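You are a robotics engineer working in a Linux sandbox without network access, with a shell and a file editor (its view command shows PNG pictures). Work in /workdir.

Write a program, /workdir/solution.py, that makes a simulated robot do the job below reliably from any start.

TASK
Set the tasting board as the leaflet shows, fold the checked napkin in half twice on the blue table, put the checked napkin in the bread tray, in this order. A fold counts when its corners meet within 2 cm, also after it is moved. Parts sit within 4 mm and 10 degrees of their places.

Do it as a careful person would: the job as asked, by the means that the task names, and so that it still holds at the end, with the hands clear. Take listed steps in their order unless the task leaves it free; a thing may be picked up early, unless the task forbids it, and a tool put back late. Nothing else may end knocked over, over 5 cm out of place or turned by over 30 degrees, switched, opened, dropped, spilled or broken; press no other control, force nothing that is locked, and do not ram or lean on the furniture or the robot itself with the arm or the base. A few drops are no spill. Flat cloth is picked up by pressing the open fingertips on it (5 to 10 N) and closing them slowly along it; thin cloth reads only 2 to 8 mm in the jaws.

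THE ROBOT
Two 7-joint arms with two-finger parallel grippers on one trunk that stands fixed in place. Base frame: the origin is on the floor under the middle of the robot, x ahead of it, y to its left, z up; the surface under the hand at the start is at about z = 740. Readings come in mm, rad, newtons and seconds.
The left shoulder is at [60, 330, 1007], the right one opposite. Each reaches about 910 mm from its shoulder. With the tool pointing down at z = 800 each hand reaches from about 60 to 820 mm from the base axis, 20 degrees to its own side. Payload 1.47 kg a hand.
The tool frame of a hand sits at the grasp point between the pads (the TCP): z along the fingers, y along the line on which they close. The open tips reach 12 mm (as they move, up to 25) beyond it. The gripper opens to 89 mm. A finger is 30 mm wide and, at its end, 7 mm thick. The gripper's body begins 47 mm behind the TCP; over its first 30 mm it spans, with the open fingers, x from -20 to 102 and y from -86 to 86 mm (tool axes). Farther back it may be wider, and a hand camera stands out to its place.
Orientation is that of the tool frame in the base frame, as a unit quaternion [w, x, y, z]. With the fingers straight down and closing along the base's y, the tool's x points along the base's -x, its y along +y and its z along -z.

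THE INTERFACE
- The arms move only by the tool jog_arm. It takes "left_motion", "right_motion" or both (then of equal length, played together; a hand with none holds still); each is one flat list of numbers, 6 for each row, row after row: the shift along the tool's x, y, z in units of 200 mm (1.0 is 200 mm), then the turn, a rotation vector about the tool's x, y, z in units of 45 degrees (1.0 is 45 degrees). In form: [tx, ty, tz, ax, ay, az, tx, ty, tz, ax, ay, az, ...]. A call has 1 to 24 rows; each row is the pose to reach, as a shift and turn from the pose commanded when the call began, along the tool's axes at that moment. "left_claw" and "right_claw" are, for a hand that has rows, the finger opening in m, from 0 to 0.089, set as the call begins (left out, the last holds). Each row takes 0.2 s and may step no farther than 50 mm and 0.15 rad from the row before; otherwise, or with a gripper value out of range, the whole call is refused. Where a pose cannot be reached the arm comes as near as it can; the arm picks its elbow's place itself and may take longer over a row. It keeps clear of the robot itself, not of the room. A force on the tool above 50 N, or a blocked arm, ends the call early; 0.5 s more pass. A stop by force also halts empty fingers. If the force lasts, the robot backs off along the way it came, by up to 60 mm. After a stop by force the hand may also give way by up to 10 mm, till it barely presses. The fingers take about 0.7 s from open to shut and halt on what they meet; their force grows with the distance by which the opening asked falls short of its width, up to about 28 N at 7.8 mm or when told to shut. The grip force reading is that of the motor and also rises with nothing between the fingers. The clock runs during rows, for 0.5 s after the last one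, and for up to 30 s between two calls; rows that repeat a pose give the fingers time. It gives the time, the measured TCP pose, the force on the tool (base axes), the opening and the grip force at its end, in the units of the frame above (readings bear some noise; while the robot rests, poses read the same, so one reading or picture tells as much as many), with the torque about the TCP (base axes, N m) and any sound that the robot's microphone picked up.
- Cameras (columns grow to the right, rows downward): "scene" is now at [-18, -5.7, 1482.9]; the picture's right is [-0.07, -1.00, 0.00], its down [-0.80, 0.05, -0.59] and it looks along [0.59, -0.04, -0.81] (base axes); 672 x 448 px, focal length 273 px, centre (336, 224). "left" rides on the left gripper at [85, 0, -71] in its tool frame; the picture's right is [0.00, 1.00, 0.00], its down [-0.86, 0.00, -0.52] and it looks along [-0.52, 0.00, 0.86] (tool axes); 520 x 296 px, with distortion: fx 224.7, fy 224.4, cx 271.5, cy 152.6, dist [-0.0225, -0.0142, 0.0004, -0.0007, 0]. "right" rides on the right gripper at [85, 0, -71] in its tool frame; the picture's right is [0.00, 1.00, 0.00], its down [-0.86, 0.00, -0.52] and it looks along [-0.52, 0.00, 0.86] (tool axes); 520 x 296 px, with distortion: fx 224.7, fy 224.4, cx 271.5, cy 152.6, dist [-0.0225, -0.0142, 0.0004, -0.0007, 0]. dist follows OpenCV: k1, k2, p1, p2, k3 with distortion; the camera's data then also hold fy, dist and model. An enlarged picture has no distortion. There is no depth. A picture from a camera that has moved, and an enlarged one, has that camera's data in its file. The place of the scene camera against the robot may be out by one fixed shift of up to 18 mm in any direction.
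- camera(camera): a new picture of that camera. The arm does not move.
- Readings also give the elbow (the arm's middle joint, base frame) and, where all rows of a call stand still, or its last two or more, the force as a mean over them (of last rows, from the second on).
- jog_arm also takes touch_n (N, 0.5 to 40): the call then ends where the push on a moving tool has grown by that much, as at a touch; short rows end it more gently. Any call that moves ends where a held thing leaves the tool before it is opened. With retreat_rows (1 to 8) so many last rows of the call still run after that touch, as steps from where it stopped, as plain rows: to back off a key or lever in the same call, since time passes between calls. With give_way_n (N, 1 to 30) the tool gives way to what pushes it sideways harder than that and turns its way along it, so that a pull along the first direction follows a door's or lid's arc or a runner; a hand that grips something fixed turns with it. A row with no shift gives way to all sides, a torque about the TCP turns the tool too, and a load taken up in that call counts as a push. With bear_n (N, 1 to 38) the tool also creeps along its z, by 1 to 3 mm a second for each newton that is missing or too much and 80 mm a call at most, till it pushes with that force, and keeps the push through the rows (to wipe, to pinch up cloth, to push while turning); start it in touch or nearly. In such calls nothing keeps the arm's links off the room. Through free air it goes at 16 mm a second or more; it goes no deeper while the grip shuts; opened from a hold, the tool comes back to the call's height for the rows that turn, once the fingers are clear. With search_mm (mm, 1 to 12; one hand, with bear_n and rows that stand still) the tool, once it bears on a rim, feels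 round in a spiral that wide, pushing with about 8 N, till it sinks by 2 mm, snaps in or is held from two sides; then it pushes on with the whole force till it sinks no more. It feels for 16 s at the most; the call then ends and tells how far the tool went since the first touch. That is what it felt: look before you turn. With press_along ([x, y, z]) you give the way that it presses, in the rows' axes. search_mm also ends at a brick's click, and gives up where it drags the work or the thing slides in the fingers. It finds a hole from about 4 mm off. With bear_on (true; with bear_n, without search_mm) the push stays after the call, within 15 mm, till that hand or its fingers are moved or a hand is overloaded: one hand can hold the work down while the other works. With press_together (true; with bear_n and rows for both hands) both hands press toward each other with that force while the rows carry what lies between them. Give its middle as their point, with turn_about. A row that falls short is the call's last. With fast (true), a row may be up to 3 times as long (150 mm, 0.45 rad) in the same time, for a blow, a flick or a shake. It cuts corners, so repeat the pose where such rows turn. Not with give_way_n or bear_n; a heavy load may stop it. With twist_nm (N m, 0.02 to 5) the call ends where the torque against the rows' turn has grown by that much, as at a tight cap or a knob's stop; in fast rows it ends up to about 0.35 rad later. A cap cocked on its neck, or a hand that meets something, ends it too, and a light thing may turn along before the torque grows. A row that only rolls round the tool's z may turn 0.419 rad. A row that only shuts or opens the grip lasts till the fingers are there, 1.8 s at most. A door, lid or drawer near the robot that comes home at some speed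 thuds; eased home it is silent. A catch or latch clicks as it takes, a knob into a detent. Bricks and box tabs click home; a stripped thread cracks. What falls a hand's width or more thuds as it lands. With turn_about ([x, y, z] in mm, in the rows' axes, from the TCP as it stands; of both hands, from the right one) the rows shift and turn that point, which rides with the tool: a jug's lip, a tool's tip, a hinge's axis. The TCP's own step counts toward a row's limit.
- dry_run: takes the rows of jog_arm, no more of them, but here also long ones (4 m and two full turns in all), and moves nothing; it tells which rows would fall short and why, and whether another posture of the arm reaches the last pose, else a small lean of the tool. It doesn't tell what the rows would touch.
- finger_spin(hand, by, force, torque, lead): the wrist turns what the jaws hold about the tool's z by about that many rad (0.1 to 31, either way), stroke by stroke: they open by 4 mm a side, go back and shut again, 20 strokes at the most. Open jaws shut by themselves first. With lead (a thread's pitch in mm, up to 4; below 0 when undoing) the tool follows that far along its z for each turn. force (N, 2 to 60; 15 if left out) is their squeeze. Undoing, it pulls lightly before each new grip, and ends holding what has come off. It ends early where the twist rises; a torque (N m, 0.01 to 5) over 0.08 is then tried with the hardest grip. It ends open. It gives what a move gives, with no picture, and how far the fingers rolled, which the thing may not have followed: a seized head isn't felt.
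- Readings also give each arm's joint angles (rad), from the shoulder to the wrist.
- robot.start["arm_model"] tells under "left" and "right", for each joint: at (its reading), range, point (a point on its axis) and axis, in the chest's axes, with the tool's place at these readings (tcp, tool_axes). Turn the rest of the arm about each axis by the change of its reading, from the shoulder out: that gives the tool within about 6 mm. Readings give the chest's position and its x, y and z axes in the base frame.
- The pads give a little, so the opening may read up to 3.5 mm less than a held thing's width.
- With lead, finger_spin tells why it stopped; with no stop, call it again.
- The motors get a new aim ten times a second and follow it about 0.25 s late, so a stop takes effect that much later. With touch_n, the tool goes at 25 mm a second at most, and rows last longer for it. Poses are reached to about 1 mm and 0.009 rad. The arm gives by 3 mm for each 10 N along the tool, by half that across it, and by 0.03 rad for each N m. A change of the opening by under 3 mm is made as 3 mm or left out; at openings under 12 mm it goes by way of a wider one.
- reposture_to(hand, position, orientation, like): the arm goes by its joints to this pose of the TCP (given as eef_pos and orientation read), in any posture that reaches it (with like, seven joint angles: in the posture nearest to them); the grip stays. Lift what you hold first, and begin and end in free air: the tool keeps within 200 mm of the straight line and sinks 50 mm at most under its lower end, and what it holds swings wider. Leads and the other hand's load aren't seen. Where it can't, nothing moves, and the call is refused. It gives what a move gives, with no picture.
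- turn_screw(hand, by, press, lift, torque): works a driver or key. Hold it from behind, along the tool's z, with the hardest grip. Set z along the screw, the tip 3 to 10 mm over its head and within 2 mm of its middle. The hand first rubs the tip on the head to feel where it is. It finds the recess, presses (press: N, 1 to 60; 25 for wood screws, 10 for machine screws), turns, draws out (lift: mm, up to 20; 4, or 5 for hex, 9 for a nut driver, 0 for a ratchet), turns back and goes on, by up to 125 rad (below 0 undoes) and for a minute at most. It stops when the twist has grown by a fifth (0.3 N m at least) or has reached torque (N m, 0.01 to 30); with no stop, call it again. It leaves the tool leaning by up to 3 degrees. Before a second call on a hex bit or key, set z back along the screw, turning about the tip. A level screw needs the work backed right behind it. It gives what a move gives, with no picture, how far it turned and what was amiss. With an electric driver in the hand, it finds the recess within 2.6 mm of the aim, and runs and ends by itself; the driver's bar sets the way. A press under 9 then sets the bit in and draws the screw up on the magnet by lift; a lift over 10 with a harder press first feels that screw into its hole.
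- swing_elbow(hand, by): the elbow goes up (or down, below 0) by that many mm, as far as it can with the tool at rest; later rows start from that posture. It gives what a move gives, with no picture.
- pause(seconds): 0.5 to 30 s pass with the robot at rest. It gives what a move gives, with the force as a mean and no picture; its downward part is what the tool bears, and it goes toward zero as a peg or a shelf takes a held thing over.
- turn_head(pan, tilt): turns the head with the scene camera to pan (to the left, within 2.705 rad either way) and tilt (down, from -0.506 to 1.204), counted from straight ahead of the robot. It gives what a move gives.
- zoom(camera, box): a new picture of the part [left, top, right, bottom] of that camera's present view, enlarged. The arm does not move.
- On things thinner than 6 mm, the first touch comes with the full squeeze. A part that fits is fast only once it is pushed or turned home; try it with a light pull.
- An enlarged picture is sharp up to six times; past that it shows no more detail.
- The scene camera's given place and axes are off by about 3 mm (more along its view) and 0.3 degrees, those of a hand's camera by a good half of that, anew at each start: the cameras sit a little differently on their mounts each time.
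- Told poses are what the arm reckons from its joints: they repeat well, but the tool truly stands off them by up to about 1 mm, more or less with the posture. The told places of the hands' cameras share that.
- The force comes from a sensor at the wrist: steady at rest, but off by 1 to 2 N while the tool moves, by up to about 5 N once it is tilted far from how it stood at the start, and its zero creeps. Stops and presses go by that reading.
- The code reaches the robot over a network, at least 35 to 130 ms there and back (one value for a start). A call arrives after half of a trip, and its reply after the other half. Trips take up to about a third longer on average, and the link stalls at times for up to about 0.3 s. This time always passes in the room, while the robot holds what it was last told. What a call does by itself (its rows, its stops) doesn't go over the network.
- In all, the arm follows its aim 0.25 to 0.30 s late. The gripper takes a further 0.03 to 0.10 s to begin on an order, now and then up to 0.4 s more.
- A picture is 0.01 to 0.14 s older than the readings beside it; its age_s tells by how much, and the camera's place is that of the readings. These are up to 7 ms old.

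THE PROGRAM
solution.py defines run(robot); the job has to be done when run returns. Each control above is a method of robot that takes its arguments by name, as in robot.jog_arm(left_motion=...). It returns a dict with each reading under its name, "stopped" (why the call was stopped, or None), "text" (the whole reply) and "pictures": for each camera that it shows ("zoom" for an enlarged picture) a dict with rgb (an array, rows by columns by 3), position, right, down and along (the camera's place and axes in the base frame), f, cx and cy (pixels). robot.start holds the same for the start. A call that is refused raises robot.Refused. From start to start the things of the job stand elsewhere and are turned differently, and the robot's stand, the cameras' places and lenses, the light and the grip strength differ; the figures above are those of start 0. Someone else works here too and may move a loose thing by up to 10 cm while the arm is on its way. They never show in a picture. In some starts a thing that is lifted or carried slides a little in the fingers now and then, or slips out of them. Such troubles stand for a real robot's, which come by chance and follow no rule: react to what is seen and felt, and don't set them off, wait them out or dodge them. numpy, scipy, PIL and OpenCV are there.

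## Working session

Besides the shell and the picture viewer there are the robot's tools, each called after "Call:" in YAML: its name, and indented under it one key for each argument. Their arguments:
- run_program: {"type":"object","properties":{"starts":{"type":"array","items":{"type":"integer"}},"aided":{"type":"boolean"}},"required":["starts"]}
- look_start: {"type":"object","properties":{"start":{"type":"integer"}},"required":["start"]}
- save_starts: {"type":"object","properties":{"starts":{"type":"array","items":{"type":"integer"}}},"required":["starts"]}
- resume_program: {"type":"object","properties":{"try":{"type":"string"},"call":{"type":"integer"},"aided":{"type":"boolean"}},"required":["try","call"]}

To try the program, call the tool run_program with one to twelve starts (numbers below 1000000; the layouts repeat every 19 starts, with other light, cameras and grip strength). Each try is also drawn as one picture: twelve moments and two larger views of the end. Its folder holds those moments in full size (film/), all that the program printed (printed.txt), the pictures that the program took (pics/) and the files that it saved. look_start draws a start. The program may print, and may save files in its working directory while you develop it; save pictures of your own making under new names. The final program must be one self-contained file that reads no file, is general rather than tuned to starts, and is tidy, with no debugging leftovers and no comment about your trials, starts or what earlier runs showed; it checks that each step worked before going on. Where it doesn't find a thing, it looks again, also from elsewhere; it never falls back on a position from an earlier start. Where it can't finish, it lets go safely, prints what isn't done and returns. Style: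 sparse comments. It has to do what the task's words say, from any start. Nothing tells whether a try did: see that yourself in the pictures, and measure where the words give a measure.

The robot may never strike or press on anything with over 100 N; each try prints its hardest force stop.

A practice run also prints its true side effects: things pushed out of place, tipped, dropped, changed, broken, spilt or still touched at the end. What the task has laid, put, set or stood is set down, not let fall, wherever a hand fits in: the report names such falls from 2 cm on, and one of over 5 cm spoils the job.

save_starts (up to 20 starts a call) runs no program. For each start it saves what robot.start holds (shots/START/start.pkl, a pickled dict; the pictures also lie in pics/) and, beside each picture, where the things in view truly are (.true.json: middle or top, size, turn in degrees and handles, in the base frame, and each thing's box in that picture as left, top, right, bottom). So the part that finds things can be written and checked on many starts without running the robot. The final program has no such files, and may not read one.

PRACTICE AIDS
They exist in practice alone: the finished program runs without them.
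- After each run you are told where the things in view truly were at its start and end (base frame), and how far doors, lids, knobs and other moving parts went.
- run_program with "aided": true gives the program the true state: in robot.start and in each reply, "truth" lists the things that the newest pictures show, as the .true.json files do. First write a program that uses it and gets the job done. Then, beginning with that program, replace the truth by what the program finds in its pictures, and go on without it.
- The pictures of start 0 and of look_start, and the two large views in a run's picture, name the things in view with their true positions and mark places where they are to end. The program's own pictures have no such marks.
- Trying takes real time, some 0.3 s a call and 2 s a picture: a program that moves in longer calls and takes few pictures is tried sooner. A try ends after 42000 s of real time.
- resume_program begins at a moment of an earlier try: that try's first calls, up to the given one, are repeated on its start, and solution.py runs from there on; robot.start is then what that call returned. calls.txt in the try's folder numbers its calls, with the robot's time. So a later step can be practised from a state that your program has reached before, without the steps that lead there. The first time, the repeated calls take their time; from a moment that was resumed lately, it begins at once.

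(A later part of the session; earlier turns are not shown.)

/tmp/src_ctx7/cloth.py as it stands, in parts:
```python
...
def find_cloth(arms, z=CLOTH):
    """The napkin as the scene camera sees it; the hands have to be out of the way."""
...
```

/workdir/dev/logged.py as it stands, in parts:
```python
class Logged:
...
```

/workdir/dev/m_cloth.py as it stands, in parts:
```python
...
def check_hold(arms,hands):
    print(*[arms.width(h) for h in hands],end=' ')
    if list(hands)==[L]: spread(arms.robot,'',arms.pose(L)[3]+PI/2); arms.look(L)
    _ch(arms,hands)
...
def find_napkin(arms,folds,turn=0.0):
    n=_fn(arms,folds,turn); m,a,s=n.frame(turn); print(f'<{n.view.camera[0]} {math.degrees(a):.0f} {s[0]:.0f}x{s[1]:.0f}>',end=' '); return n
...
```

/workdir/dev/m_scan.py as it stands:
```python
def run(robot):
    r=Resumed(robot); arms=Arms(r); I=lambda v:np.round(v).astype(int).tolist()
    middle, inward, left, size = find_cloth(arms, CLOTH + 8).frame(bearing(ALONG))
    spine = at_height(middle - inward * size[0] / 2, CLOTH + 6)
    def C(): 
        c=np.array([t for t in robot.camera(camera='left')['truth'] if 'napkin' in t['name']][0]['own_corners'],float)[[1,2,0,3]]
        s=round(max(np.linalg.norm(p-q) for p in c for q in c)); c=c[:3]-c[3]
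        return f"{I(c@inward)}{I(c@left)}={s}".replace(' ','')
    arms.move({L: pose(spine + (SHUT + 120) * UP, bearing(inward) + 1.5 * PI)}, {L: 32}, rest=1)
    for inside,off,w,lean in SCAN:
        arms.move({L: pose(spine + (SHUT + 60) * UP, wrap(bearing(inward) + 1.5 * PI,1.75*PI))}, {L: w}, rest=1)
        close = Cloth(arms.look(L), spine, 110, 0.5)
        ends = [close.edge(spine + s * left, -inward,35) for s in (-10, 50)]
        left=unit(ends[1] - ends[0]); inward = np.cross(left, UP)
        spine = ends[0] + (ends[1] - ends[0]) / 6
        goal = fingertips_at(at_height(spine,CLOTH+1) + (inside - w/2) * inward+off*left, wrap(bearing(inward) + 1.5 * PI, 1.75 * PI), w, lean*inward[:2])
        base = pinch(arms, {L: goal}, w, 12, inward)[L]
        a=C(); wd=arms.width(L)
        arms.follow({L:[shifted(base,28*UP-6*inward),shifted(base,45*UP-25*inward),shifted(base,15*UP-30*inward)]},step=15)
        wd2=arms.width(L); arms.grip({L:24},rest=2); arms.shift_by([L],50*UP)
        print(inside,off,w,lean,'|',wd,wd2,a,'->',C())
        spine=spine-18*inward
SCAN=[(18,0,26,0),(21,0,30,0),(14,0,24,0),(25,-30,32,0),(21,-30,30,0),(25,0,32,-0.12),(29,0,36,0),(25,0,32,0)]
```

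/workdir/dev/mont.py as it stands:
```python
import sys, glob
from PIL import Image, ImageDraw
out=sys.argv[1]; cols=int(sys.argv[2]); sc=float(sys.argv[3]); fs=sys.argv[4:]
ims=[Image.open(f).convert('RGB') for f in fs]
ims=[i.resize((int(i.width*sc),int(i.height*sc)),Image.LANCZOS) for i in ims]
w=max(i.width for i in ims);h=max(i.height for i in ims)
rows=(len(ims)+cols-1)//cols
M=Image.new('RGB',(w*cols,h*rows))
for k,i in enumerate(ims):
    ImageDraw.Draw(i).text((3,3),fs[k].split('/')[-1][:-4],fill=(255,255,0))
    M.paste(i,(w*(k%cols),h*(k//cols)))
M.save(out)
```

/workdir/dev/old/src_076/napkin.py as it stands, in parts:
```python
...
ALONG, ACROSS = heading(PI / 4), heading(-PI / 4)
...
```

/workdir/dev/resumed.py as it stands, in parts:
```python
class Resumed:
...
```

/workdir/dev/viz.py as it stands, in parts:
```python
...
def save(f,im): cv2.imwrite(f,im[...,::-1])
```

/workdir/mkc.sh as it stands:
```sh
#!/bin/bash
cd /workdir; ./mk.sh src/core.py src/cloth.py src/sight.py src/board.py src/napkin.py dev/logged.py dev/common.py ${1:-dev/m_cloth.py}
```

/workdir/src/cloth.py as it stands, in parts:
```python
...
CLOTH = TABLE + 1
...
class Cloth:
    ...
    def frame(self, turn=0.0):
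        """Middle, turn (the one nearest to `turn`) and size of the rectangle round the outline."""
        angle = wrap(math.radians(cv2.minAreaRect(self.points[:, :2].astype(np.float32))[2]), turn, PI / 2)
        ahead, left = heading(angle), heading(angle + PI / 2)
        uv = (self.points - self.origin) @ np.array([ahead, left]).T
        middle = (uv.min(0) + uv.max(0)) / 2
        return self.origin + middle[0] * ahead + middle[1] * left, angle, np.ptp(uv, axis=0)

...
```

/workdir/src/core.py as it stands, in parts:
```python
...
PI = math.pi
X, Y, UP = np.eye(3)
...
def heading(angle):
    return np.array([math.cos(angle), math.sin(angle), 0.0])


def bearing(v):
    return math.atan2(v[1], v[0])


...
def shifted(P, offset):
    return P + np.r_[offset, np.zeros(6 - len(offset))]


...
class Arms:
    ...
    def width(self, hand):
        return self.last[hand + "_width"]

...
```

Call:
run_program:
  starts: [11,10,18,6,0,3,12,17]
  aided: true

```text
start 11: the program ran to its end; ended at 118 s after 74 calls; force stops 0; side effects: none; picture: runs/087_start11/film.png
truly, at the start (base frame, mm): beer tasting board middle [638.0, -420.0, 751.0], turned -88.0 degrees; tasting glass middle [423.0, -342.0, 784.0], turned 39.0 degrees; wheat beer card middle [320.0, -458.0, 770.0], turned -90.0 degrees; tasting glass middle [270.0, -293.0, 784.0], turned 65.0 degrees; pale beer card middle [320.0, -326.0, 770.0], turned -90.0 degrees; tasting glass middle [250.0, -419.0, 784.0], turned -108.0 degrees; amber beer card middle [320.0, -524.0, 770.0], turned -90.0 degrees; tasting glass middle [407.0, -505.0, 784.0], turned 98.0 degrees; hoppy beer card middle [320.0, -392.0, 770.0], turned -90.0 degrees; checked napkin middle [496.0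, -57.0, 740.0], its own corners [[314.0, 133.0, 741.0], [309.0, -230.0, 741.0], [669.0, -241.0, 741.0], [673.0, 122.0, 741.0]], 100% lying open; blue table top [595.0, -80.0, 740.0], turned -90.0 degrees; bread tray top [525.0, 330.0, 745.0], turned -78.0 degrees; bread tray middle [525.0, 330.0, 755.0], turned -78.0 degrees
truly, at the end (base frame, mm): beer tasting board middle [638.0, -420.0, 751.0], turned -88.0 degrees; tasting glass middle [423.0, -342.0, 784.0], turned 39.0 degrees; wheat beer card middle [320.0, -458.0, 770.0], turned -90.0 degrees; tasting glass middle [270.0, -293.0, 784.0], turned 65.0 degrees; pale beer card middle [320.0, -326.0, 770.0], turned -90.0 degrees; tasting glass middle [250.0, -419.0, 784.0], turned -108.0 degrees; amber beer card middle [320.0, -524.0, 770.0], turned -90.0 degrees; tasting glass middle [407.0, -505.0, 784.0], turned 98.0 degrees; hoppy beer card middle [320.0, -392.0, 770.0], turned -90.0 degrees; checked napkin middle [522.0, 327.0, 749.0], its own corners [[618.0, 244.0, 747.0], [615.0, 250.0, 748.0], [618.0, 256.0, 752.0], [615.0, 253.0, 746.0]], 26% lying open; blue table top [595.0, -80.0, 740.0], turned -90.0 degrees; bread tray top [525.0, 330.0, 745.0], turned -78.0 degrees; domed lid middle [480.0, 785.0, 748.0], turned -90.0 degrees; strawberry tiramisu cup middle [480.0, 875.0, 770.0], turned -50.0 degrees; domed lid middle [570.0, 785.0, 748.0], turned -90.0 degrees; bread tray middle [525.0, 330.0, 755.0], turned -78.0 degrees
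<s -1 370x373> 2.1 2.4 [480. -75.]
BITE 18
<s 45 378x194> 2.1 2.4 <s 51 184x194> fold2 [7,5,12][-2,-5,-5] = 13 
T63,10 <s 51 184x194> 3.1  [6,2,12][-2,-6,-5] = 13 2.8  [5,1,10][-3,-6,-7] = 12 T39,2 T61,11 <s -85 193x189> tray [3,-2,9][1,-4,-1] = 13

start 10: the program ran to its end; ended at 129 s after 79 calls; force stops 0; side effects: none; picture: runs/087_start10/film.png
truly, at the start (base frame, mm): beer tasting board middle [666.0, -297.0, 751.0], turned -101.0 degrees; tasting glass middle [515.0, -176.0, 784.0], turned 23.0 degrees; wheat beer card middle [370.0, -308.0, 770.0], turned -90.0 degrees; tasting glass middle [321.0, -152.0, 784.0], turned -11.0 degrees; pale beer card middle [370.0, -175.0, 770.0], turned -90.0 degrees; tasting glass middle [496.0, -290.0, 784.0], turned -99.0 degrees; amber beer card middle [370.0, -374.0, 770.0], turned -90.0 degrees; tasting glass middle [429.0, -403.0, 784.0], turned 141.0 degrees; hoppy beer card middle [370.0, -242.0, 770.0], turned -90.0 degrees; checked napkin middle [547.0, 102.0, 740.0], its own corners [[366.0, 293.0, 741.0], [360.0, -70.0, 741.0], [719.0, -83.0, 741.0], [725.0, 281.0, 741.0]], 100% lying open; blue table top [645.0, 70.0, 740.0], turned -90.0 degrees; bread tray top [477.0, 481.0, 745.0], turned -110.0 degrees
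truly, at the end (base frame, mm): beer tasting board middle [666.0, -297.0, 751.0], turned -101.0 degrees; tasting glass middle [515.0, -176.0, 784.0], turned 23.0 degrees; wheat beer card middle [370.0, -308.0, 770.0], turned -90.0 degrees; tasting glass middle [321.0, -152.0, 784.0], turned -11.0 degrees; pale beer card middle [370.0, -175.0, 770.0], turned -90.0 degrees; tasting glass middle [496.0, -290.0, 784.0], turned -99.0 degrees; amber beer card middle [370.0, -374.0, 770.0], turned -90.0 degrees; tasting glass middle [429.0, -403.0, 784.0], turned 141.0 degrees; hoppy beer card middle [370.0, -242.0, 770.0], turned -90.0 degrees; checked napkin middle [471.0, 482.0, 748.0], its own corners [[514.0, 364.0, 747.0], [517.0, 369.0, 748.0], [521.0, 372.0, 752.0], [509.0, 371.0, 746.0]], 27% lying open; blue table top [645.0, 70.0, 740.0], turned -90.0 degrees; bread tray top [477.0, 481.0, 745.0], turned -110.0 degrees; bread tray middle [477.0, 481.0, 755.0], turned -110.0 degrees
<s -1 378x376> 2.3 2.3 [485.  55.]
BITE 21
<s 46 375x193> 2.1 2.3 <s 51 187x192> fold2 [8,3,10][-1,-5,-3] = 11 
T53,6 <s 51 187x192> 3.1  [8,4,12][-3,-7,-3] = 12 3.1  [7,2,12][-3,-8,-3] = 12 T45,0 T62,6 <s -114 192x184> tray [-1,-5,5][-8,-11,-7] = 13

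start 18: the program ran to its end; ended at 127 s after 76 calls; force stops 0; side effects: none; picture: runs/087_start18/film.png
truly, at the start (base frame, mm): beer tasting board middle [626.0, -311.0, 751.0], turned -85.0 degrees; tasting glass middle [494.0, -225.0, 784.0], turned 0.0 degrees; wheat beer card middle [370.0, -358.0, 770.0], turned -90.0 degrees; tasting glass middle [292.0, -270.0, 784.0], turned 32.0 degrees; pale beer card middle [370.0, -226.0, 770.0], turned -90.0 degrees; tasting glass middle [502.0, -345.0, 784.0], turned 157.0 degrees; amber beer card middle [370.0, -424.0, 770.0], turned -90.0 degrees; tasting glass middle [429.0, -526.0, 784.0], turned 22.0 degrees; hoppy beer card middle [370.0, -292.0, 770.0], turned -90.0 degrees; checked napkin middle [563.0, 48.0, 741.0], its own corners [[376.0, 233.0, 741.0], [381.0, -130.0, 741.0], [733.0, -128.0, 760.0], [735.0, 231.0, 741.0]], 100% lying open; blue table top [645.0, 20.0, 740.0], turned -90.0 degrees; bread tray top [642.0, 448.0, 745.0], turned -93.0 degrees
truly, at the end (base frame, mm): beer tasting board middle [626.0, -311.0, 751.0], turned -85.0 degrees; tasting glass middle [494.0, -225.0, 784.0], turned 0.0 degrees; wheat beer card middle [370.0, -358.0, 770.0], turned -90.0 degrees; tasting glass middle [292.0, -270.0, 784.0], turned 32.0 degrees; pale beer card middle [370.0, -226.0, 770.0], turned -90.0 degrees; tasting glass middle [502.0, -345.0, 784.0], turned 157.0 degrees; amber beer card middle [370.0, -424.0, 770.0], turned -90.0 degrees; tasting glass middle [429.0, -526.0, 784.0], turned 22.0 degrees; hoppy beer card middle [370.0, -292.0, 770.0], turned -90.0 degrees; checked napkin middle [652.0, 452.0, 749.0], its own corners [[736.0, 352.0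, 747.0], [728.0, 359.0, 749.0], [746.0, 383.0, 749.0], [732.0, 364.0, 746.0]], 27% lying open; blue table top [645.0, 20.0, 740.0], turned -90.0 degrees; bread tray top [642.0, 448.0, 745.0], turned -93.0 degrees; domed lid middle [530.0, 885.0, 748.0], turned -90.0 degrees
<s 0 380x375> 2.0 2.0 [485. -20.]
BITE 23
<s 46 376x193> 2.3 2.0 <s 51 190x194> fold2 [2,-6,10][6,-4,-5] = 17 
T120,6 <s 51 190x194> 2.9  [2,-13,12][5,-12,-4] = 26 2.3  [4,-19,11][5,-11,-5] = 30 T75,0 T112,6 <s -92 202x186> tray [5,-20,12][4,-13,-5] = 33

start 6: the program ran to its end; ended at 129 s after 76 calls; force stops 0; side effects: none; picture: runs/087_start6/film.png
truly, at the start (base frame, mm): beer tasting board middle [534.0, -564.0, 751.0], turned -7.0 degrees; tasting glass middle [562.0, -429.0, 784.0], turned 4.0 degrees; wheat beer card middle [320.0, -458.0, 770.0], turned -90.0 degrees; tasting glass middle [243.0, -266.0, 784.0], turned -96.0 degrees; pale beer card middle [320.0, -326.0, 770.0], turned -90.0 degrees; tasting glass middle [271.0, -533.0, 784.0], turned 89.0 degrees; amber beer card middle [320.0, -524.0, 770.0], turned -90.0 degrees; tasting glass middle [387.0, -284.0, 784.0], turned -137.0 degrees; hoppy beer card middle [320.0, -392.0, 770.0], turned -90.0 degrees; checked napkin middle [438.0, -51.0, 740.0], its own corners [[256.0, 139.0, 741.0], [251.0, -223.0, 741.0], [611.0, -235.0, 741.0], [616.0, 128.0, 741.0]], 100% lying open; blue table top [595.0, -80.0, 740.0], turned -90.0 degrees; bread tray top [493.0, 343.0, 745.0], turned -83.0 degrees; bread tray middle [493.0, 343.0, 755.0], turned -83.0 degrees
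truly, at the end (base frame, mm): beer tasting board middle [534.0, -564.0, 751.0], turned -7.0 degrees; tasting glass middle [562.0, -429.0, 784.0], turned 4.0 degrees; wheat beer card middle [320.0, -458.0, 770.0], turned -90.0 degrees; tasting glass middle [243.0, -266.0, 784.0], turned -96.0 degrees; pale beer card middle [320.0, -326.0, 770.0], turned -90.0 degrees; tasting glass middle [271.0, -533.0, 784.0], turned 89.0 degrees; amber beer card middle [320.0, -524.0, 770.0], turned -90.0 degrees; tasting glass middle [387.0, -284.0, 784.0], turned -137.0 degrees; hoppy beer card middle [320.0, -392.0, 770.0], turned -90.0 degrees; checked napkin middle [495.0, 337.0, 749.0], its own corners [[586.0, 245.0, 746.0], [583.0, 251.0, 748.0], [584.0, 266.0, 752.0], [584.0, 259.0, 746.0]], 26% lying open; blue table top [595.0, -80.0, 740.0], turned -90.0 degrees; bread tray top [493.0, 343.0, 745.0], turned -83.0 degrees; bread tray middle [493.0, 343.0, 755.0], turned -83.0 degrees; domed lid middle [570.0, 785.0, 748.0], turned -90.0 degrees
<s -2 378x373> 2.3 2.3 [480. -45.]
BITE 21
<s 46 377x194> 2.0 2.3 <s 50 184x196> fold2 [6,5,12][-2,-6,-3] = 12 
T90,5 <s 50 184x196> 2.0  [5,1,12][-3,-5,-3] = 13 2.0  [5,-3,11][-3,-4,-4] = 15 T67,2 T81,3 <s -90 198x184> tray [8,-7,14][2,-1,0] = 22

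start 0: the program ran to its end; ended at 125 s after 76 calls; force stops 0; side effects: none; picture: runs/087_start0/film.png
truly, at the start (base frame, mm): beer tasting board middle [652.0, -414.0, 751.0], turned -76.0 degrees; tasting glass middle [509.0, -237.0, 784.0], turned 14.0 degrees; wheat beer card middle [370.0, -408.0, 770.0], turned -90.0 degrees; tasting glass middle [485.0, -345.0, 784.0], turned -122.0 degrees; pale beer card middle [370.0, -275.0, 770.0], turned -90.0 degrees; tasting glass middle [328.0, -417.0, 784.0], turned -3.0 degrees; amber beer card middle [370.0, -474.0, 770.0], turned -90.0 degrees; tasting glass middle [508.0, -478.0, 784.0], turned 24.0 degrees; hoppy beer card middle [370.0, -342.0, 770.0], turned -90.0 degrees; checked napkin middle [516.0, 5.0, 740.0], its own corners [[325.0, 186.0, 741.0], [338.0, -176.0, 741.0], [698.0, -170.0, 741.0], [685.0, 193.0, 741.0]], 100% lying open; blue table top [645.0, -30.0, 740.0], turned -90.0 degrees; bread tray top [602.0, 366.0, 745.0], turned -98.0 degrees; leaflet middle [867.0, -378.0, 873.0], turned -86.0 degrees
truly, at the end (base frame, mm): beer tasting board middle [652.0, -414.0, 751.0], turned -76.0 degrees; tasting glass middle [509.0, -237.0, 784.0], turned 14.0 degrees; wheat beer card middle [370.0, -408.0, 770.0], turned -90.0 degrees; tasting glass middle [485.0, -345.0, 784.0], turned -122.0 degrees; pale beer card middle [370.0, -275.0, 770.0], turned -90.0 degrees; tasting glass middle [328.0, -417.0, 784.0], turned -3.0 degrees; amber beer card middle [370.0, -474.0, 770.0], turned -90.0 degrees; tasting glass middle [508.0, -478.0, 784.0], turned 24.0 degrees; hoppy beer card middle [370.0, -342.0, 770.0], turned -90.0 degrees; checked napkin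 middle [606.0, 367.0, 748.0], its own corners [[681.0, 261.0, 747.0], [669.0, 266.0, 748.0], [676.0, 274.0, 752.0], [680.0, 271.0, 746.0]], 27% lying open; blue table top [645.0, -30.0, 740.0], turned -90.0 degrees; bread tray top [602.0, 366.0, 745.0], turned -98.0 degrees; domed lid middle [530.0, 835.0, 748.0], turned -90.0 degrees
<s 1 380x375> 2.0 2.0 [485. -35.]
BITE 15
<s 46 376x193> 2.5 2.0 <s 52 181x196> fold2 [8,3,11][7,-5,-5] = 14 
T58,8 <s 52 181x196> 2.8  [9,2,12][6,-4,-4] = 13 2.8  [10,0,10][4,-4,-8] = 13 T25,0 T59,6 <s -102 196x182> tray [6,-2,10][10,4,-2] = 15

start 3: the program ran to its end; ended at 87 s after 50 calls; force stops 0; side effects: none; picture: runs/087_start3/film.png
truly, at the start (base frame, mm): beer tasting board middle [560.0, -363.0, 751.0], turned 84.0 degrees; tasting glass middle [421.0, -231.0, 784.0], turned -117.0 degrees; wheat beer card middle [320.0, -408.0, 770.0], turned -90.0 degrees; tasting glass middle [411.0, -433.0, 784.0], turned 49.0 degrees; pale beer card middle [320.0, -276.0, 770.0], turned -90.0 degrees; tasting glass middle [495.0, -581.0, 784.0], turned -148.0 degrees; amber beer card middle [320.0, -474.0, 770.0], turned -90.0 degrees; tasting glass middle [243.0, -188.0, 784.0], turned 128.0 degrees; hoppy beer card middle [320.0, -342.0, 770.0], turned -90.0 degrees; checked napkin middle [515.0, -3.0, 740.0], its own corners [[330.0, 184.0, 741.0], [331.0, -179.0, 741.0], [691.0, -184.0, 741.0], [690.0, 179.0, 741.0]], 100% lying open; blue table top [595.0, -30.0, 740.0], turned -90.0 degrees; bread tray top [434.0, 385.0, 745.0], turned -77.0 degrees; bread tray middle [434.0, 385.0, 755.0], turned -77.0 degrees; leaflet middle [802.0, -252.0, 873.0], turned -92.0 degrees
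truly, at the end (base frame, mm): beer tasting board middle [560.0, -363.0, 751.0], turned 84.0 degrees; tasting glass middle [421.0, -231.0, 784.0], turned -117.0 degrees; wheat beer card middle [320.0, -408.0, 770.0], turned -90.0 degrees; tasting glass middle [411.0, -433.0, 784.0], turned 49.0 degrees; pale beer card middle [320.0, -276.0, 770.0], turned -90.0 degrees; tasting glass middle [495.0, -581.0, 784.0], turned -148.0 degrees; amber beer card middle [320.0, -474.0, 770.0], turned -90.0 degrees; tasting glass middle [243.0, -188.0, 784.0], turned 128.0 degrees; hoppy beer card middle [320.0, -342.0, 770.0], turned -90.0 degrees; checked napkin middle [472.0, 11.0, 743.0], its own corners [[522.0, 203.0, 742.0], [343.0, -11.0, 742.0], [323.0, -20.0, 746.0], [518.0, 192.0, 741.0]], 45% lying open; blue table top [595.0, -30.0, 740.0], turned -90.0 degrees; bread tray top [434.0, 385.0, 745.0], turned -77.0 degrees; leaflet middle [802.0, -252.0, 873.0], turned -92.0 degrees; bread tray middle [434.0, 385.0, 755.0], turned -77.0 degrees
<s -0 378x377> 2.5 2.2 [460.   5.]
BITE 18
<s 45 374x192> 2.5 2.2 the right arm does not reach [595.  51. 835.]; trying again
the left arm does not reach [260. 600. 960.]; trying again
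FAILED the left arm does not reach [260. 600. 960.]

start 12: the program ran to its end; ended at 12 s after 10 calls; force stops 0; side effects: none; picture: runs/087_start12/film.png
truly, at the start (base frame, mm): beer tasting board middle [602.0, -334.0, 751.0], turned 88.0 degrees; tasting glass middle [427.0, -155.0, 784.0], turned 2.0 degrees; wheat beer card middle [320.0, -308.0, 770.0], turned -90.0 degrees; tasting glass middle [471.0, -327.0, 784.0], turned 115.0 degrees; pale beer card middle [320.0, -176.0, 770.0], turned -90.0 degrees; tasting glass middle [422.0, -235.0, 784.0], turned -71.0 degrees; amber beer card middle [320.0, -374.0, 770.0], turned -90.0 degrees; tasting glass middle [437.0, -491.0, 784.0], turned 147.0 degrees; hoppy beer card middle [320.0, -242.0, 770.0], turned -90.0 degrees; checked napkin middle [449.0, 94.0, 740.0], its own corners [[266.0, 283.0, 741.0], [263.0, -79.0, 741.0], [623.0, -89.0, 741.0], [626.0, 274.0, 741.0]], 100% lying open; blue table top [595.0, 70.0, 740.0], turned -90.0 degrees; bread tray top [488.0, 428.0, 745.0], turned -92.0 degrees
truly, at the end (base frame, mm): beer tasting board middle [602.0, -334.0, 751.0], turned 88.0 degrees; tasting glass middle [427.0, -155.0, 784.0], turned 2.0 degrees; wheat beer card middle [320.0, -308.0, 770.0], turned -90.0 degrees; tasting glass middle [471.0, -327.0, 784.0], turned 115.0 degrees; pale beer card middle [320.0, -176.0, 770.0], turned -90.0 degrees; tasting glass middle [422.0, -235.0, 784.0], turned -71.0 degrees; amber beer card middle [320.0, -374.0, 770.0], turned -90.0 degrees; tasting glass middle [437.0, -491.0, 784.0], turned 147.0 degrees; hoppy beer card middle [320.0, -242.0, 770.0], turned -90.0 degrees; checked napkin middle [449.0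, 94.0, 740.0], its own corners [[266.0, 283.0, 741.0], [263.0, -79.0, 741.0], [623.0, -89.0, 741.0], [626.0, 274.0, 741.0]], 100% lying open; blue table top [595.0, 70.0, 740.0], turned -90.0 degrees; bread tray top [488.0, 428.0, 745.0], turned -92.0 degrees; bread tray middle [488.0, 428.0, 755.0], turned -92.0 degrees; leaflet middle [810.0, -239.0, 873.0], turned -92.0 degrees
<s -2 379x372> FAILED the napkin is not where it was

start 17: the program ran to its end; ended at 166 s after 120 calls; force stops 0; side effects: none; picture: runs/087_start17/film.png
truly, at the start (base frame, mm): beer tasting board middle [696.0, -337.0, 751.0], turned 71.0 degrees; tasting glass middle [493.0, -179.0, 784.0], turned -18.0 degrees; wheat beer card middle [420.0, -358.0, 770.0], turned -90.0 degrees; tasting glass middle [534.0, -323.0, 784.0], turned -154.0 degrees; pale beer card middle [420.0, -225.0, 770.0], turned -90.0 degrees; tasting glass middle [474.0, -523.0, 784.0], turned 129.0 degrees; amber beer card middle [420.0, -424.0, 770.0], turned -90.0 degrees; tasting glass middle [352.0, -210.0, 784.0], turned -144.0 degrees; hoppy beer card middle [420.0, -292.0, 770.0], turned -90.0 degrees; checked napkin middle [563.0, 62.0, 740.0], its own corners [[379.0, 250.0, 741.0], [378.0, -112.0, 741.0], [738.0, -120.0, 741.0], [739.0, 243.0, 741.0]], 100% lying open; blue table top [695.0, 20.0, 740.0], turned -90.0 degrees; bread tray top [591.0, 406.0, 745.0], turned -87.0 degrees
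truly, at the end (base frame, mm): beer tasting board middle [696.0, -337.0, 751.0], turned 71.0 degrees; tasting glass middle [497.0, -189.0, 784.0], turned -28.0 degrees; wheat beer card middle [420.0, -358.0, 770.0], turned -90.0 degrees; tasting glass middle [534.0, -323.0, 784.0], turned -154.0 degrees; pale beer card middle [420.0, -225.0, 770.0], turned -90.0 degrees; tasting glass middle [474.0, -523.0, 784.0], turned 129.0 degrees; amber beer card middle [420.0, -424.0, 770.0], turned -90.0 degrees; tasting glass middle [352.0, -210.0, 784.0], turned -144.0 degrees; hoppy beer card middle [420.0, -292.0, 770.0], turned -90.0 degrees; checked napkin middle [492.0, 172.0, 744.0], its own corners [[621.0, 179.0, 742.0], [610.0, 177.0, 743.0], [605.0, 194.0, 748.0], [609.0, 182.0, 741.0]], 26% lying open; blue table top [695.0, 20.0, 740.0], turned -90.0 degrees; bread tray top [591.0, 406.0, 745.0], turned -87.0 degrees; bread tray middle [591.0, 406.0, 755.0], turned -87.0 degrees
<s -0 376x376> 2.0 2.0 [540.  40.]
BITE 15
<s 46 377x193> 2.0 2.0 <s 53 188x194> fold2 [4,-2,11][3,-5,-5] = 15 
T49,9 <s 52 189x194> 2.0  [3,-5,12][1,-7,-6] = 19 2.0  [4,-9,11][1,-4,-8] = 21 T23,5 the tray is not where it was; trying again
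T43,6 <s -40 177x195> 0.9  [3,-10,11][3,-8,-4] = 22 the napkin is not in the fingers; trying again
T42,6 <s -39 179x190> 0.0  [4,-11,11][1,-6,-6] = 23 the napkin is not in the fingers; trying again
T42,6 <s -40 181x192> 0.0  [4,-12,10][3,-5,-7] = 23 FAILED the napkin is not in the fingers
```

```bash
cd /workdir; for s in 11 10 18 6 0 17; do ls runs/087_start$s/pics/*left.png | sed -n '5p'; done > /tmp/f; for s in 18 6 17; do ls runs/087_start$s/pics/*left.png | sed -n '4p'; done >> /tmp/f; python3 dev/mont.py pics/a.png 3 1 $(cat /tmp/f); for s in 18 6 17; do grep -n "pinch_fold" runs/087_start$s/log.txt | head -1 | cut -c1-60; done; tail -16 runs/087_start3/log.txt | cut -c1-190
```

```text
51:51 jog_ar pinch_fold<carry<put_in_tray | l [492.4, -20.8,
51:51 jog_ar pinch_fold<carry<put_in_tray | l [490.8, -36.0,
51:51 jog_ar pinch_fold<carry<put_in_tray | l [550.7, 39.9, 
35 jog_ar grip<take_open_corner<second_fold | l [305.8, -55.3, 776.7] F[0.1, 0.2, 0.0] w20.2
36 jog_ar grip<take_open_corner<second_fold | l [305.8, -55.3, 776.7] F[0.1, 0.1, -0.1] w2.5
37 jog_ar grip<take_open_corner<second_fold | l [305.8, -55.3, 776.7] F[0.1, 0.1, 0.0] w2.5
38 jog_ar second_fold | l [341.7, -29.7, 823.3] F[0.3, 0.0, -0.4] w2.5 | r [446.4, -67.0, 876.3] F[0.1, -0.6, -0.1] w2.2
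39 jog_ar make_safe | l [343.1, -29.0, 795.5] F[1.0, -0.6, 0.7] w2.5 STOP stopped in row 2 (left hand): the force on the tool changed by as much
40 jog_ar grip<make_safe | l [342.1, -29.8, 795.6] F[0.1, 0.1, 0.0] w16.6
41 jog_ar make_safe | l [341.7, -28.8, 851.5] F[0.0, -0.2, -0.4] w16.6 STOP stopped in row 2 (left hand): the arm was blocked; the commanded pose 
42 jog_ar make_safe | r [445.7, -66.1, 773.7] F[0.0, -0.8, 1.2] w2.2 STOP stopped in row 4 (right hand): the force on the tool changed by as muc
43 jog_ar grip<make_safe | r [445.6, -66.1, 773.9] F[0.0, -0.5, 0.4] w15.8
44 jog_ar make_safe | r [445.6, -66.0, 774.0] F[0.2, -0.5, 0.3] w15.8 STOP stopped in row 1 (left hand): the arm was blocked (arm near the robot'
45 jog_ar park<second_fold | l [341.8, -28.7, 851.6] F[-0.1, 0.2, -0.1] w16.6 | r [445.5, -66.3, 795.1] F[0.2, -0.4, -0.2] w15.8
46 jog_ar make_safe | l [341.9, -25.1, 853.9] F[-0.1, 0.0, -0.2] w16.6 STOP stopped in row 1 (left hand): the arm was blocked (forearm on the robo
47 jog_ar make_safe | r [445.6, -67.0, 915.1] F[0.2, -0.6, -0.8] w15.8
48 jog_ar park<second_fold | l [341.9, -25.2, 853.7] F[-0.3, 0.1, -0.2] w16.6 | r [445.6, -66.5, 915.3] F[0.1, -0.5, -0.2] w15.8
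49 jog_ar make_safe | l [342.3, -23.8, 861.7] F[0.0, 0.0, -0.2] w16.6 STOP stopped in row 1 (left hand): the arm was blocked (forearm on the robo
50 jog_ar make_safe | r [445.5, -66.2, 915.5] F[0.0, -0.5, -0.2] w15.8
```

View /workdir/pics/a.png

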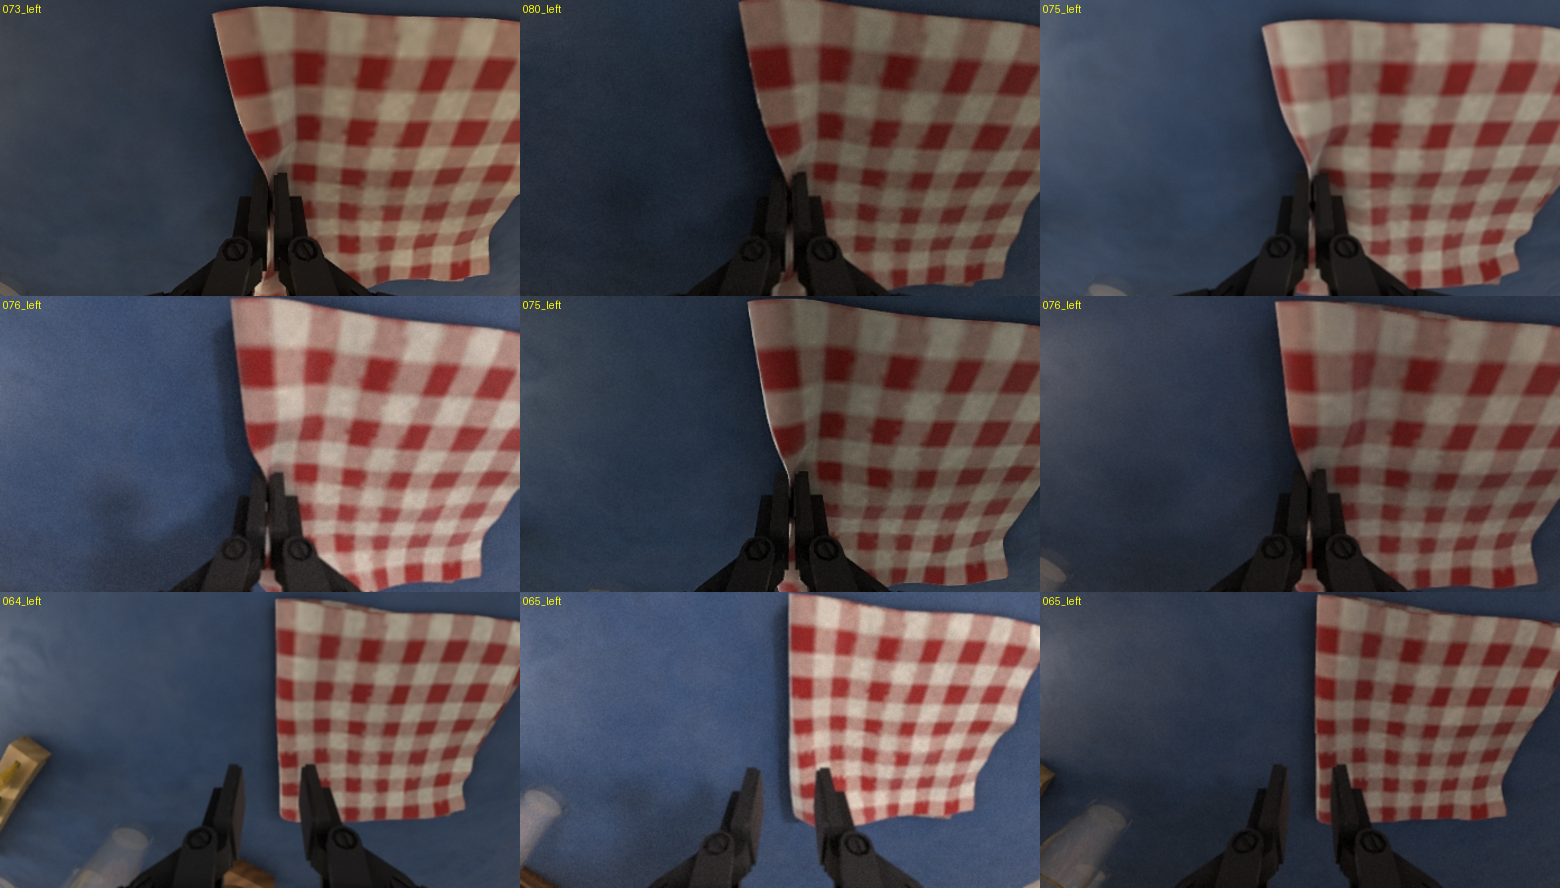

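```bash
cd /workdir && python3 - <<'EOF'
p='/workdir/dev/m_scan.py'; s=open(p).read()
s=s.replace("middle, inward, left, size = find_cloth(arms, CLOTH + 8).frame(bearing(ALONG))","middle, a, size = find_napkin(arms, 2, PI/4).frame(PI/4); inward,left=heading(a),heading(a+PI/2)")
s=s.replace("shifted(base,45*UP-25*inward),shifted(base,15*UP-30*inward)","shifted(base,45*UP-8*inward),shifted(base,15*UP-14*inward)").replace("spine=spine-18*inward","spine=spine-5*inward")
s=s.replace("    for inside,off","    print(C())\n    for inside,off")
s=s[:s.index("SCAN=[")]+"SCAN=[(21,-60,29,0),(25,-60,32,0),(17,-60,25,0),(21,-45,29,0),(25,-45,32,0),(17,-45,25,0),(21,-30,29,0),(25,-30,32,0),(17,-30,25,0),(28,-30,35,0)]\n"
open(p,'w').write(s)
EOF
./mkc.sh dev/m_scan.py
```

```text
(no output)
```

Call:
resume_program:
  try: "087_start18"
  call: 50
  aided: true

```text
start 18: the program crashed; ended at 181 s after 91 calls; force stops 0; side effects: none; picture: runs/088_start18/film.png
truly, at the start (base frame, mm): beer tasting board middle [626.0, -311.0, 751.0], turned -85.0 degrees; tasting glass middle [494.0, -225.0, 784.0], turned 0.0 degrees; wheat beer card middle [370.0, -358.0, 770.0], turned -90.0 degrees; tasting glass middle [292.0, -270.0, 784.0], turned 32.0 degrees; pale beer card middle [370.0, -226.0, 770.0], turned -90.0 degrees; tasting glass middle [502.0, -345.0, 784.0], turned 157.0 degrees; amber beer card middle [370.0, -424.0, 770.0], turned -90.0 degrees; tasting glass middle [429.0, -526.0, 784.0], turned 22.0 degrees; hoppy beer card middle [370.0, -292.0, 770.0], turned -90.0 degrees; checked napkin middle [563.0, 48.0, 741.0], its own corners [[376.0, 233.0, 741.0], [381.0, -130.0, 741.0], [733.0, -128.0, 760.0], [735.0, 231.0, 741.0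]], 100% lying open; blue table top [645.0, 20.0, 740.0], turned -90.0 degrees; bread tray top [642.0, 448.0, 745.0], turned -93.0 degrees
truly, at the end (base frame, mm): beer tasting board middle [626.0, -311.0, 751.0], turned -85.0 degrees; tasting glass middle [494.0, -225.0, 784.0], turned 0.0 degrees; wheat beer card middle [370.0, -358.0, 770.0], turned -90.0 degrees; tasting glass middle [292.0, -270.0, 784.0], turned 32.0 degrees; pale beer card middle [370.0, -226.0, 770.0], turned -90.0 degrees; tasting glass middle [502.0, -345.0, 784.0], turned 157.0 degrees; amber beer card middle [370.0, -424.0, 770.0], turned -90.0 degrees; tasting glass middle [429.0, -526.0, 784.0], turned 22.0 degrees; hoppy beer card middle [370.0, -292.0, 770.0], turned -90.0 degrees; checked napkin middle [518.0, -27.0, 743.0], its own corners [[506.0, 105.0, 742.0], [511.0, 93.0, 744.0], [488.0, 85.0, 746.0], [502.0, 92.0, 741.0]], 28% lying open; blue table top [645.0, 20.0, 740.0], turned -90.0 degrees; leaflet middle [841.0, -299.0, 873.0], turned -84.0 degrees
[2,-6,10][-6,4,5]=17
21 -60 29 0 | 3.6 3.6 [3,-5,11][-4,5,6]=17 -> [2,-6,11][-5,4,5]=18
25 -60 32 0 | 4.4 4.4 [3,-6,11][-6,2,6]=18 -> [3,-8,11][-7,2,4]=19
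17 -60 25 0 | 4.0 4.0 [3,-7,11][-6,1,5]=20 -> [3,-8,11][-6,2,5]=20
21 -45 29 0 | 3.2 3.2 [4,-7,11][-6,2,5]=19 -> [4,-7,12][-6,2,5]=20
25 -45 32 0 | 3.2 3.2 [5,-14,12][-6,4,5]=26 -> [5,-14,12][-6,8,5]=27
Traceback (most recent call last):
  File "solution.py", line 1567, in run
    base = pinch(arms, {L: goal}, w, 12, inward)[L]
           ~~~~~^^^^^^^^^^^^^^^^^^^^^^^^^^^^^^^^
  File "solution.py", line 1303, in pinch
    check_hold(arms, goals)
    ~~~~~~~~~~^^^^^^^^^^^^^
  File "solution.py", line 1309, in check_hold
    raise Failed("the napkin is not in the fingers")
<run_path>.Failed: the napkin is not in the fingers
```

Call:
resume_program:
  try: "087_start6"
  call: 50
  aided: true

```text
start 6: the program crashed; ended at 112 s after 18 calls; force stops 0; side effects: bread napkin is still touched; picture: runs/089_start6/film.png
truly, at the start (base frame, mm): beer tasting board middle [534.0, -564.0, 751.0], turned -7.0 degrees; tasting glass middle [562.0, -429.0, 784.0], turned 4.0 degrees; wheat beer card middle [320.0, -458.0, 770.0], turned -90.0 degrees; tasting glass middle [243.0, -266.0, 784.0], turned -96.0 degrees; pale beer card middle [320.0, -326.0, 770.0], turned -90.0 degrees; tasting glass middle [271.0, -533.0, 784.0], turned 89.0 degrees; amber beer card middle [320.0, -524.0, 770.0], turned -90.0 degrees; tasting glass middle [387.0, -284.0, 784.0], turned -137.0 degrees; hoppy beer card middle [320.0, -392.0, 770.0], turned -90.0 degrees; checked napkin middle [438.0, -51.0, 740.0], its own corners [[256.0, 139.0, 741.0], [251.0, -223.0, 741.0], [611.0, -235.0, 741.0], [616.0, 128.0, 741.0]], 100% lying open; blue table top [595.0, -80.0, 740.0], turned -90.0 degrees; bread tray top [493.0, 343.0, 745.0], turned -83.0 degrees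; bread tray middle [493.0, 343.0, 755.0], turned -83.0 degrees
truly, at the end (base frame, mm): beer tasting board middle [534.0, -564.0, 751.0], turned -7.0 degrees; tasting glass middle [562.0, -429.0, 784.0], turned 4.0 degrees; wheat beer card middle [320.0, -458.0, 770.0], turned -90.0 degrees; tasting glass middle [243.0, -266.0, 784.0], turned -96.0 degrees; pale beer card middle [320.0, -326.0, 770.0], turned -90.0 degrees; tasting glass middle [271.0, -533.0, 784.0], turned 89.0 degrees; amber beer card middle [320.0, -524.0, 770.0], turned -90.0 degrees; tasting glass middle [387.0, -284.0, 784.0], turned -137.0 degrees; hoppy beer card middle [320.0, -392.0, 770.0], turned -90.0 degrees; checked napkin middle [552.0, 30.0, 743.0], its own corners [[548.0, 156.0, 742.0], [544.0, 151.0, 743.0], [541.0, 153.0, 746.0], [543.0, 145.0, 741.0]], 27% lying open; blue table top [595.0, -80.0, 740.0], turned -90.0 degrees; bread tray middle [493.0, 343.0, 755.0], turned -83.0 degrees; leaflet middle [834.0, -398.0, 873.0], turned -91.0 degrees
[6,6,12][2,6,3]=12
Traceback (most recent call last):
  File "solution.py", line 1567, in run
    base = pinch(arms, {L: goal}, w, 12, inward)[L]
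           ~~~~~^^^^^^^^^^^^^^^^^^^^^^^^^^^^^^^^
  File "solution.py", line 1303, in pinch
    check_hold(arms, goals)
    ~~~~~~~~~~^^^^^^^^^^^^^
  File "solution.py", line 1309, in check_hold
    raise Failed("the napkin is not in the fingers")
<run_path>.Failed: the napkin is not in the fingers
```

```bash
cd /workdir && tail -12 runs/089_start6/calls.txt; ls runs/089_start6/pics runs/089_start6/film | tr '\n' ' '; python3 - <<'EOF'
from PIL import Image
a=Image.open('/workdir/runs/089_start6/film.png').crop((0,600,1280,1000)); b=Image.open('/workdir/runs/088_start18/film.png').crop((0,600,1280,1000))
M=Image.new('RGB',(1280,800)); M.paste(a,(0,0)); M.paste(b,(0,400)); M.save('/workdir/pics/a.png')
EOF
```

```text
57 99.5 s jog_arm
58 99.5 s camera
59 100.8 s jog_arm
60 100.9 s camera
61 102.3 s jog_arm
62 103.8 s jog_arm
63 105.2 s jog_arm
64 106.7 s jog_arm
65 108.1 s jog_arm
66 109.5 s jog_arm
67 110.3 s jog_arm
68 112.0 s jog_arm
runs/089_start6/film: 00_0s.png 01_14s.png 02_20s.png 03_31s.png 04_44s.png 05_60s.png 06_69s.png 07_81s.png 08_93s.png 09_99s.png 10_105s.png 11_112s.png  runs/089_start6/pics: 064_zoom.json 064_zoom.png 065_scene.json 065_scene.png 066_left.json 066_left.png 067_right.json 067_right.png 069_scene.json 069_scene.png 070_zoom.json 070_zoom.png 073_left.json 073_left.png 075_left.json 075_left.png 
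```

View /workdir/pics/a.png

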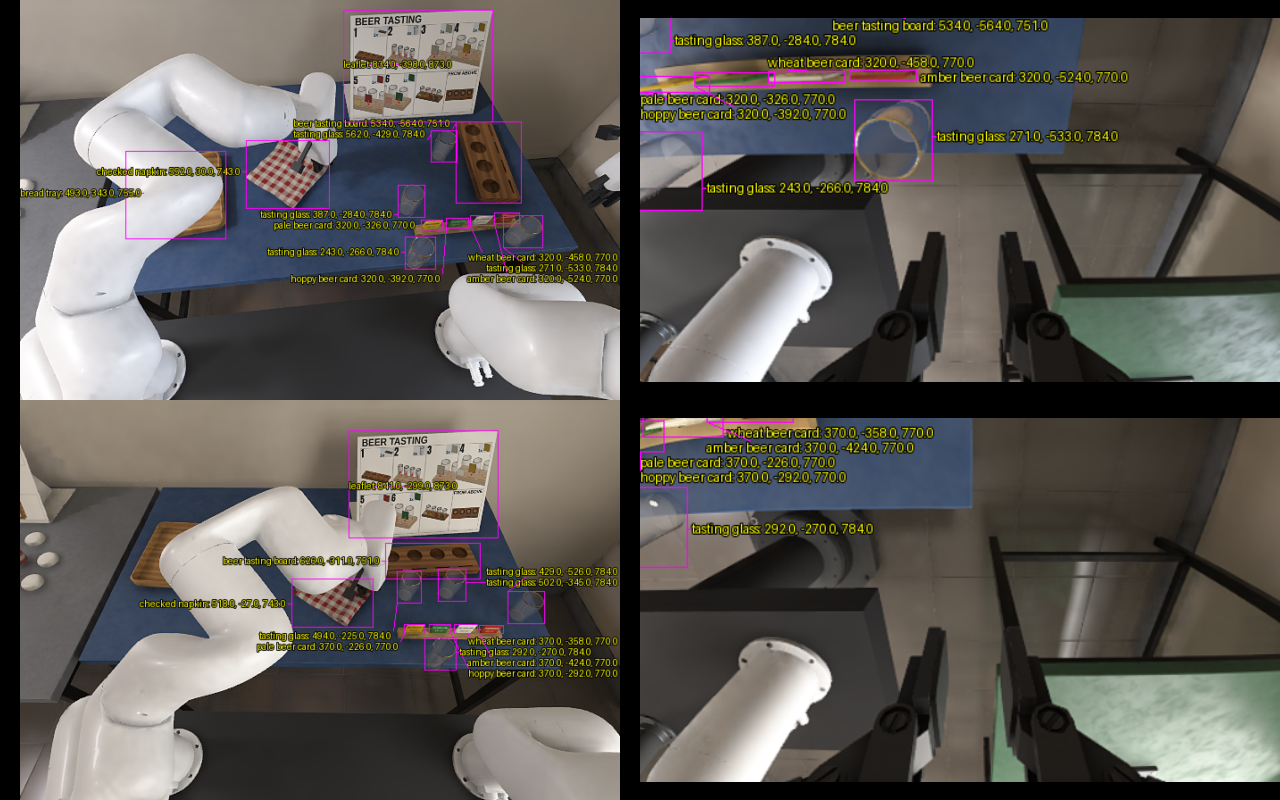

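```bash
cd /workdir && python3 - <<'EOF'
p='/workdir/dev/m_scan.py'; s=open(p).read()
s=s.replace("r=Resumed(robot);","r=Logged(Resumed(robot));")
s=s.replace("a=C(); wd=arms.width(L)","a=C(); wd=(round(base[2]-765,1).item(),arms.width(L))")
s=s[:s.index("SCAN=[")]+"def check_hold(a,h): pass\nSCAN=[(21,0,29,0.12),(21,-60,29,0.12),(21,-60,29,0),(17,0,25,0.12),(21,-30,29,0.12),(21,0,29,0.25),(25,-30,33,0.12),(25,0,33,0.12),(25,0,33,0.25),(29,0,37,0.12),(21,0,29,0),(25,0,33,0)]\n"
open(p,'w').write(s)
EOF
./mkc.sh dev/m_scan.py
```

```text
(no output)
```

Call:
resume_program:
  try: "087_start6"
  call: 50
  aided: true

```text
start 6: the program ran to its end; ended at 297 s after 187 calls; force stops 0; side effects: none; picture: runs/090_start6/film.png
truly, at the start (base frame, mm): beer tasting board middle [534.0, -564.0, 751.0], turned -7.0 degrees; tasting glass middle [562.0, -429.0, 784.0], turned 4.0 degrees; wheat beer card middle [320.0, -458.0, 770.0], turned -90.0 degrees; tasting glass middle [243.0, -266.0, 784.0], turned -96.0 degrees; pale beer card middle [320.0, -326.0, 770.0], turned -90.0 degrees; tasting glass middle [271.0, -533.0, 784.0], turned 89.0 degrees; amber beer card middle [320.0, -524.0, 770.0], turned -90.0 degrees; tasting glass middle [387.0, -284.0, 784.0], turned -137.0 degrees; hoppy beer card middle [320.0, -392.0, 770.0], turned -90.0 degrees; checked napkin middle [438.0, -51.0, 740.0], its own corners [[256.0, 139.0, 741.0], [251.0, -223.0, 741.0], [611.0, -235.0, 741.0], [616.0, 128.0, 741.0]], 100% lying open; blue table top [595.0, -80.0, 740.0], turned -90.0 degrees; bread tray top [493.0, 343.0, 745.0], turned -83.0 degrees; bread tray middle [493.0, 343.0, 755.0], turned -83.0 degrees
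truly, at the end (base frame, mm): beer tasting board middle [534.0, -564.0, 751.0], turned -7.0 degrees; tasting glass middle [562.0, -429.0, 784.0], turned 4.0 degrees; wheat beer card middle [320.0, -458.0, 770.0], turned -90.0 degrees; tasting glass middle [243.0, -266.0, 784.0], turned -96.0 degrees; pale beer card middle [320.0, -326.0, 770.0], turned -90.0 degrees; tasting glass middle [271.0, -533.0, 784.0], turned 89.0 degrees; amber beer card middle [320.0, -524.0, 770.0], turned -90.0 degrees; tasting glass middle [387.0, -284.0, 784.0], turned -137.0 degrees; hoppy beer card middle [320.0, -392.0, 770.0], turned -90.0 degrees; checked napkin middle [425.0, -134.0, 743.0], its own corners [[427.0, -3.0, 742.0], [423.0, -9.0, 743.0], [372.0, -29.0, 744.0], [420.0, -16.0, 741.0]], 29% lying open; blue table top [595.0, -80.0, 740.0], turned -90.0 degrees; bread tray top [493.0, 343.0, 745.0], turned -83.0 degrees
[6,5,12][2,6,3]=12
21 0 29 0.12 | (4.1, 2.3) 2.0 [7,-1,12][3,7,3]=15 -> [7,-1,13][4,9,3]=16
21 -60 29 0.12 | (4.3, 2.6) 2.6 [7,1,13][2,9,1]=15 -> [7,0,13][2,10,1]=16
21 -60 29 0 | (3.1, 3.3) 3.3 [7,-1,14][2,9,1]=17 -> [7,-1,13][2,9,2]=17
17 0 25 0.12 | (0.8, 2.0) 2.0 [7,-9,14][2,15,1]=26 -> [8,-10,15][1,15,1]=29
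21 -30 29 0.12 | (3.1, 2.0) 2.0 [9,-12,15][2,13,1]=30 -> [9,-12,14][2,15,1]=30
21 0 29 0.25 | (0.4, 2.0) 2.0 [9,-13,15][2,15,1]=31 -> [9,-13,14][2,16,2]=31
25 -30 33 0.12 | (2.7, 2.3) 2.3 [8,-15,14][1,16,2]=33 -> [8,-14,14][1,17,1]=32
25 0 33 0.12 | (2.0, 7.3) 7.3 [9,-16,15][1,19,2]=36 -> [8,-22,15][2,21,2]=42
25 0 33 0.25 | (1.8, 6.3) 6.3 [8,-26,14][1,24,2]=46 -> [9,-29,15][1,27,1]=51
29 0 37 0.12 | (4.9, 2.3) 2.3 [7,-29,14][1,30,0]=52 -> [6,-30,14][2,29,1]=52
21 0 29 0 | (1.6, 2.0) 2.0 [6,-27,14][1,33,0]=52 -> [7,-35,14][0,35,-1]=61
25 0 33 0 | (1.1, 2.0) 2.0 [7,-31,14][0,38,-2]=60 -> [8,-33,15][0,37,0]=61
```

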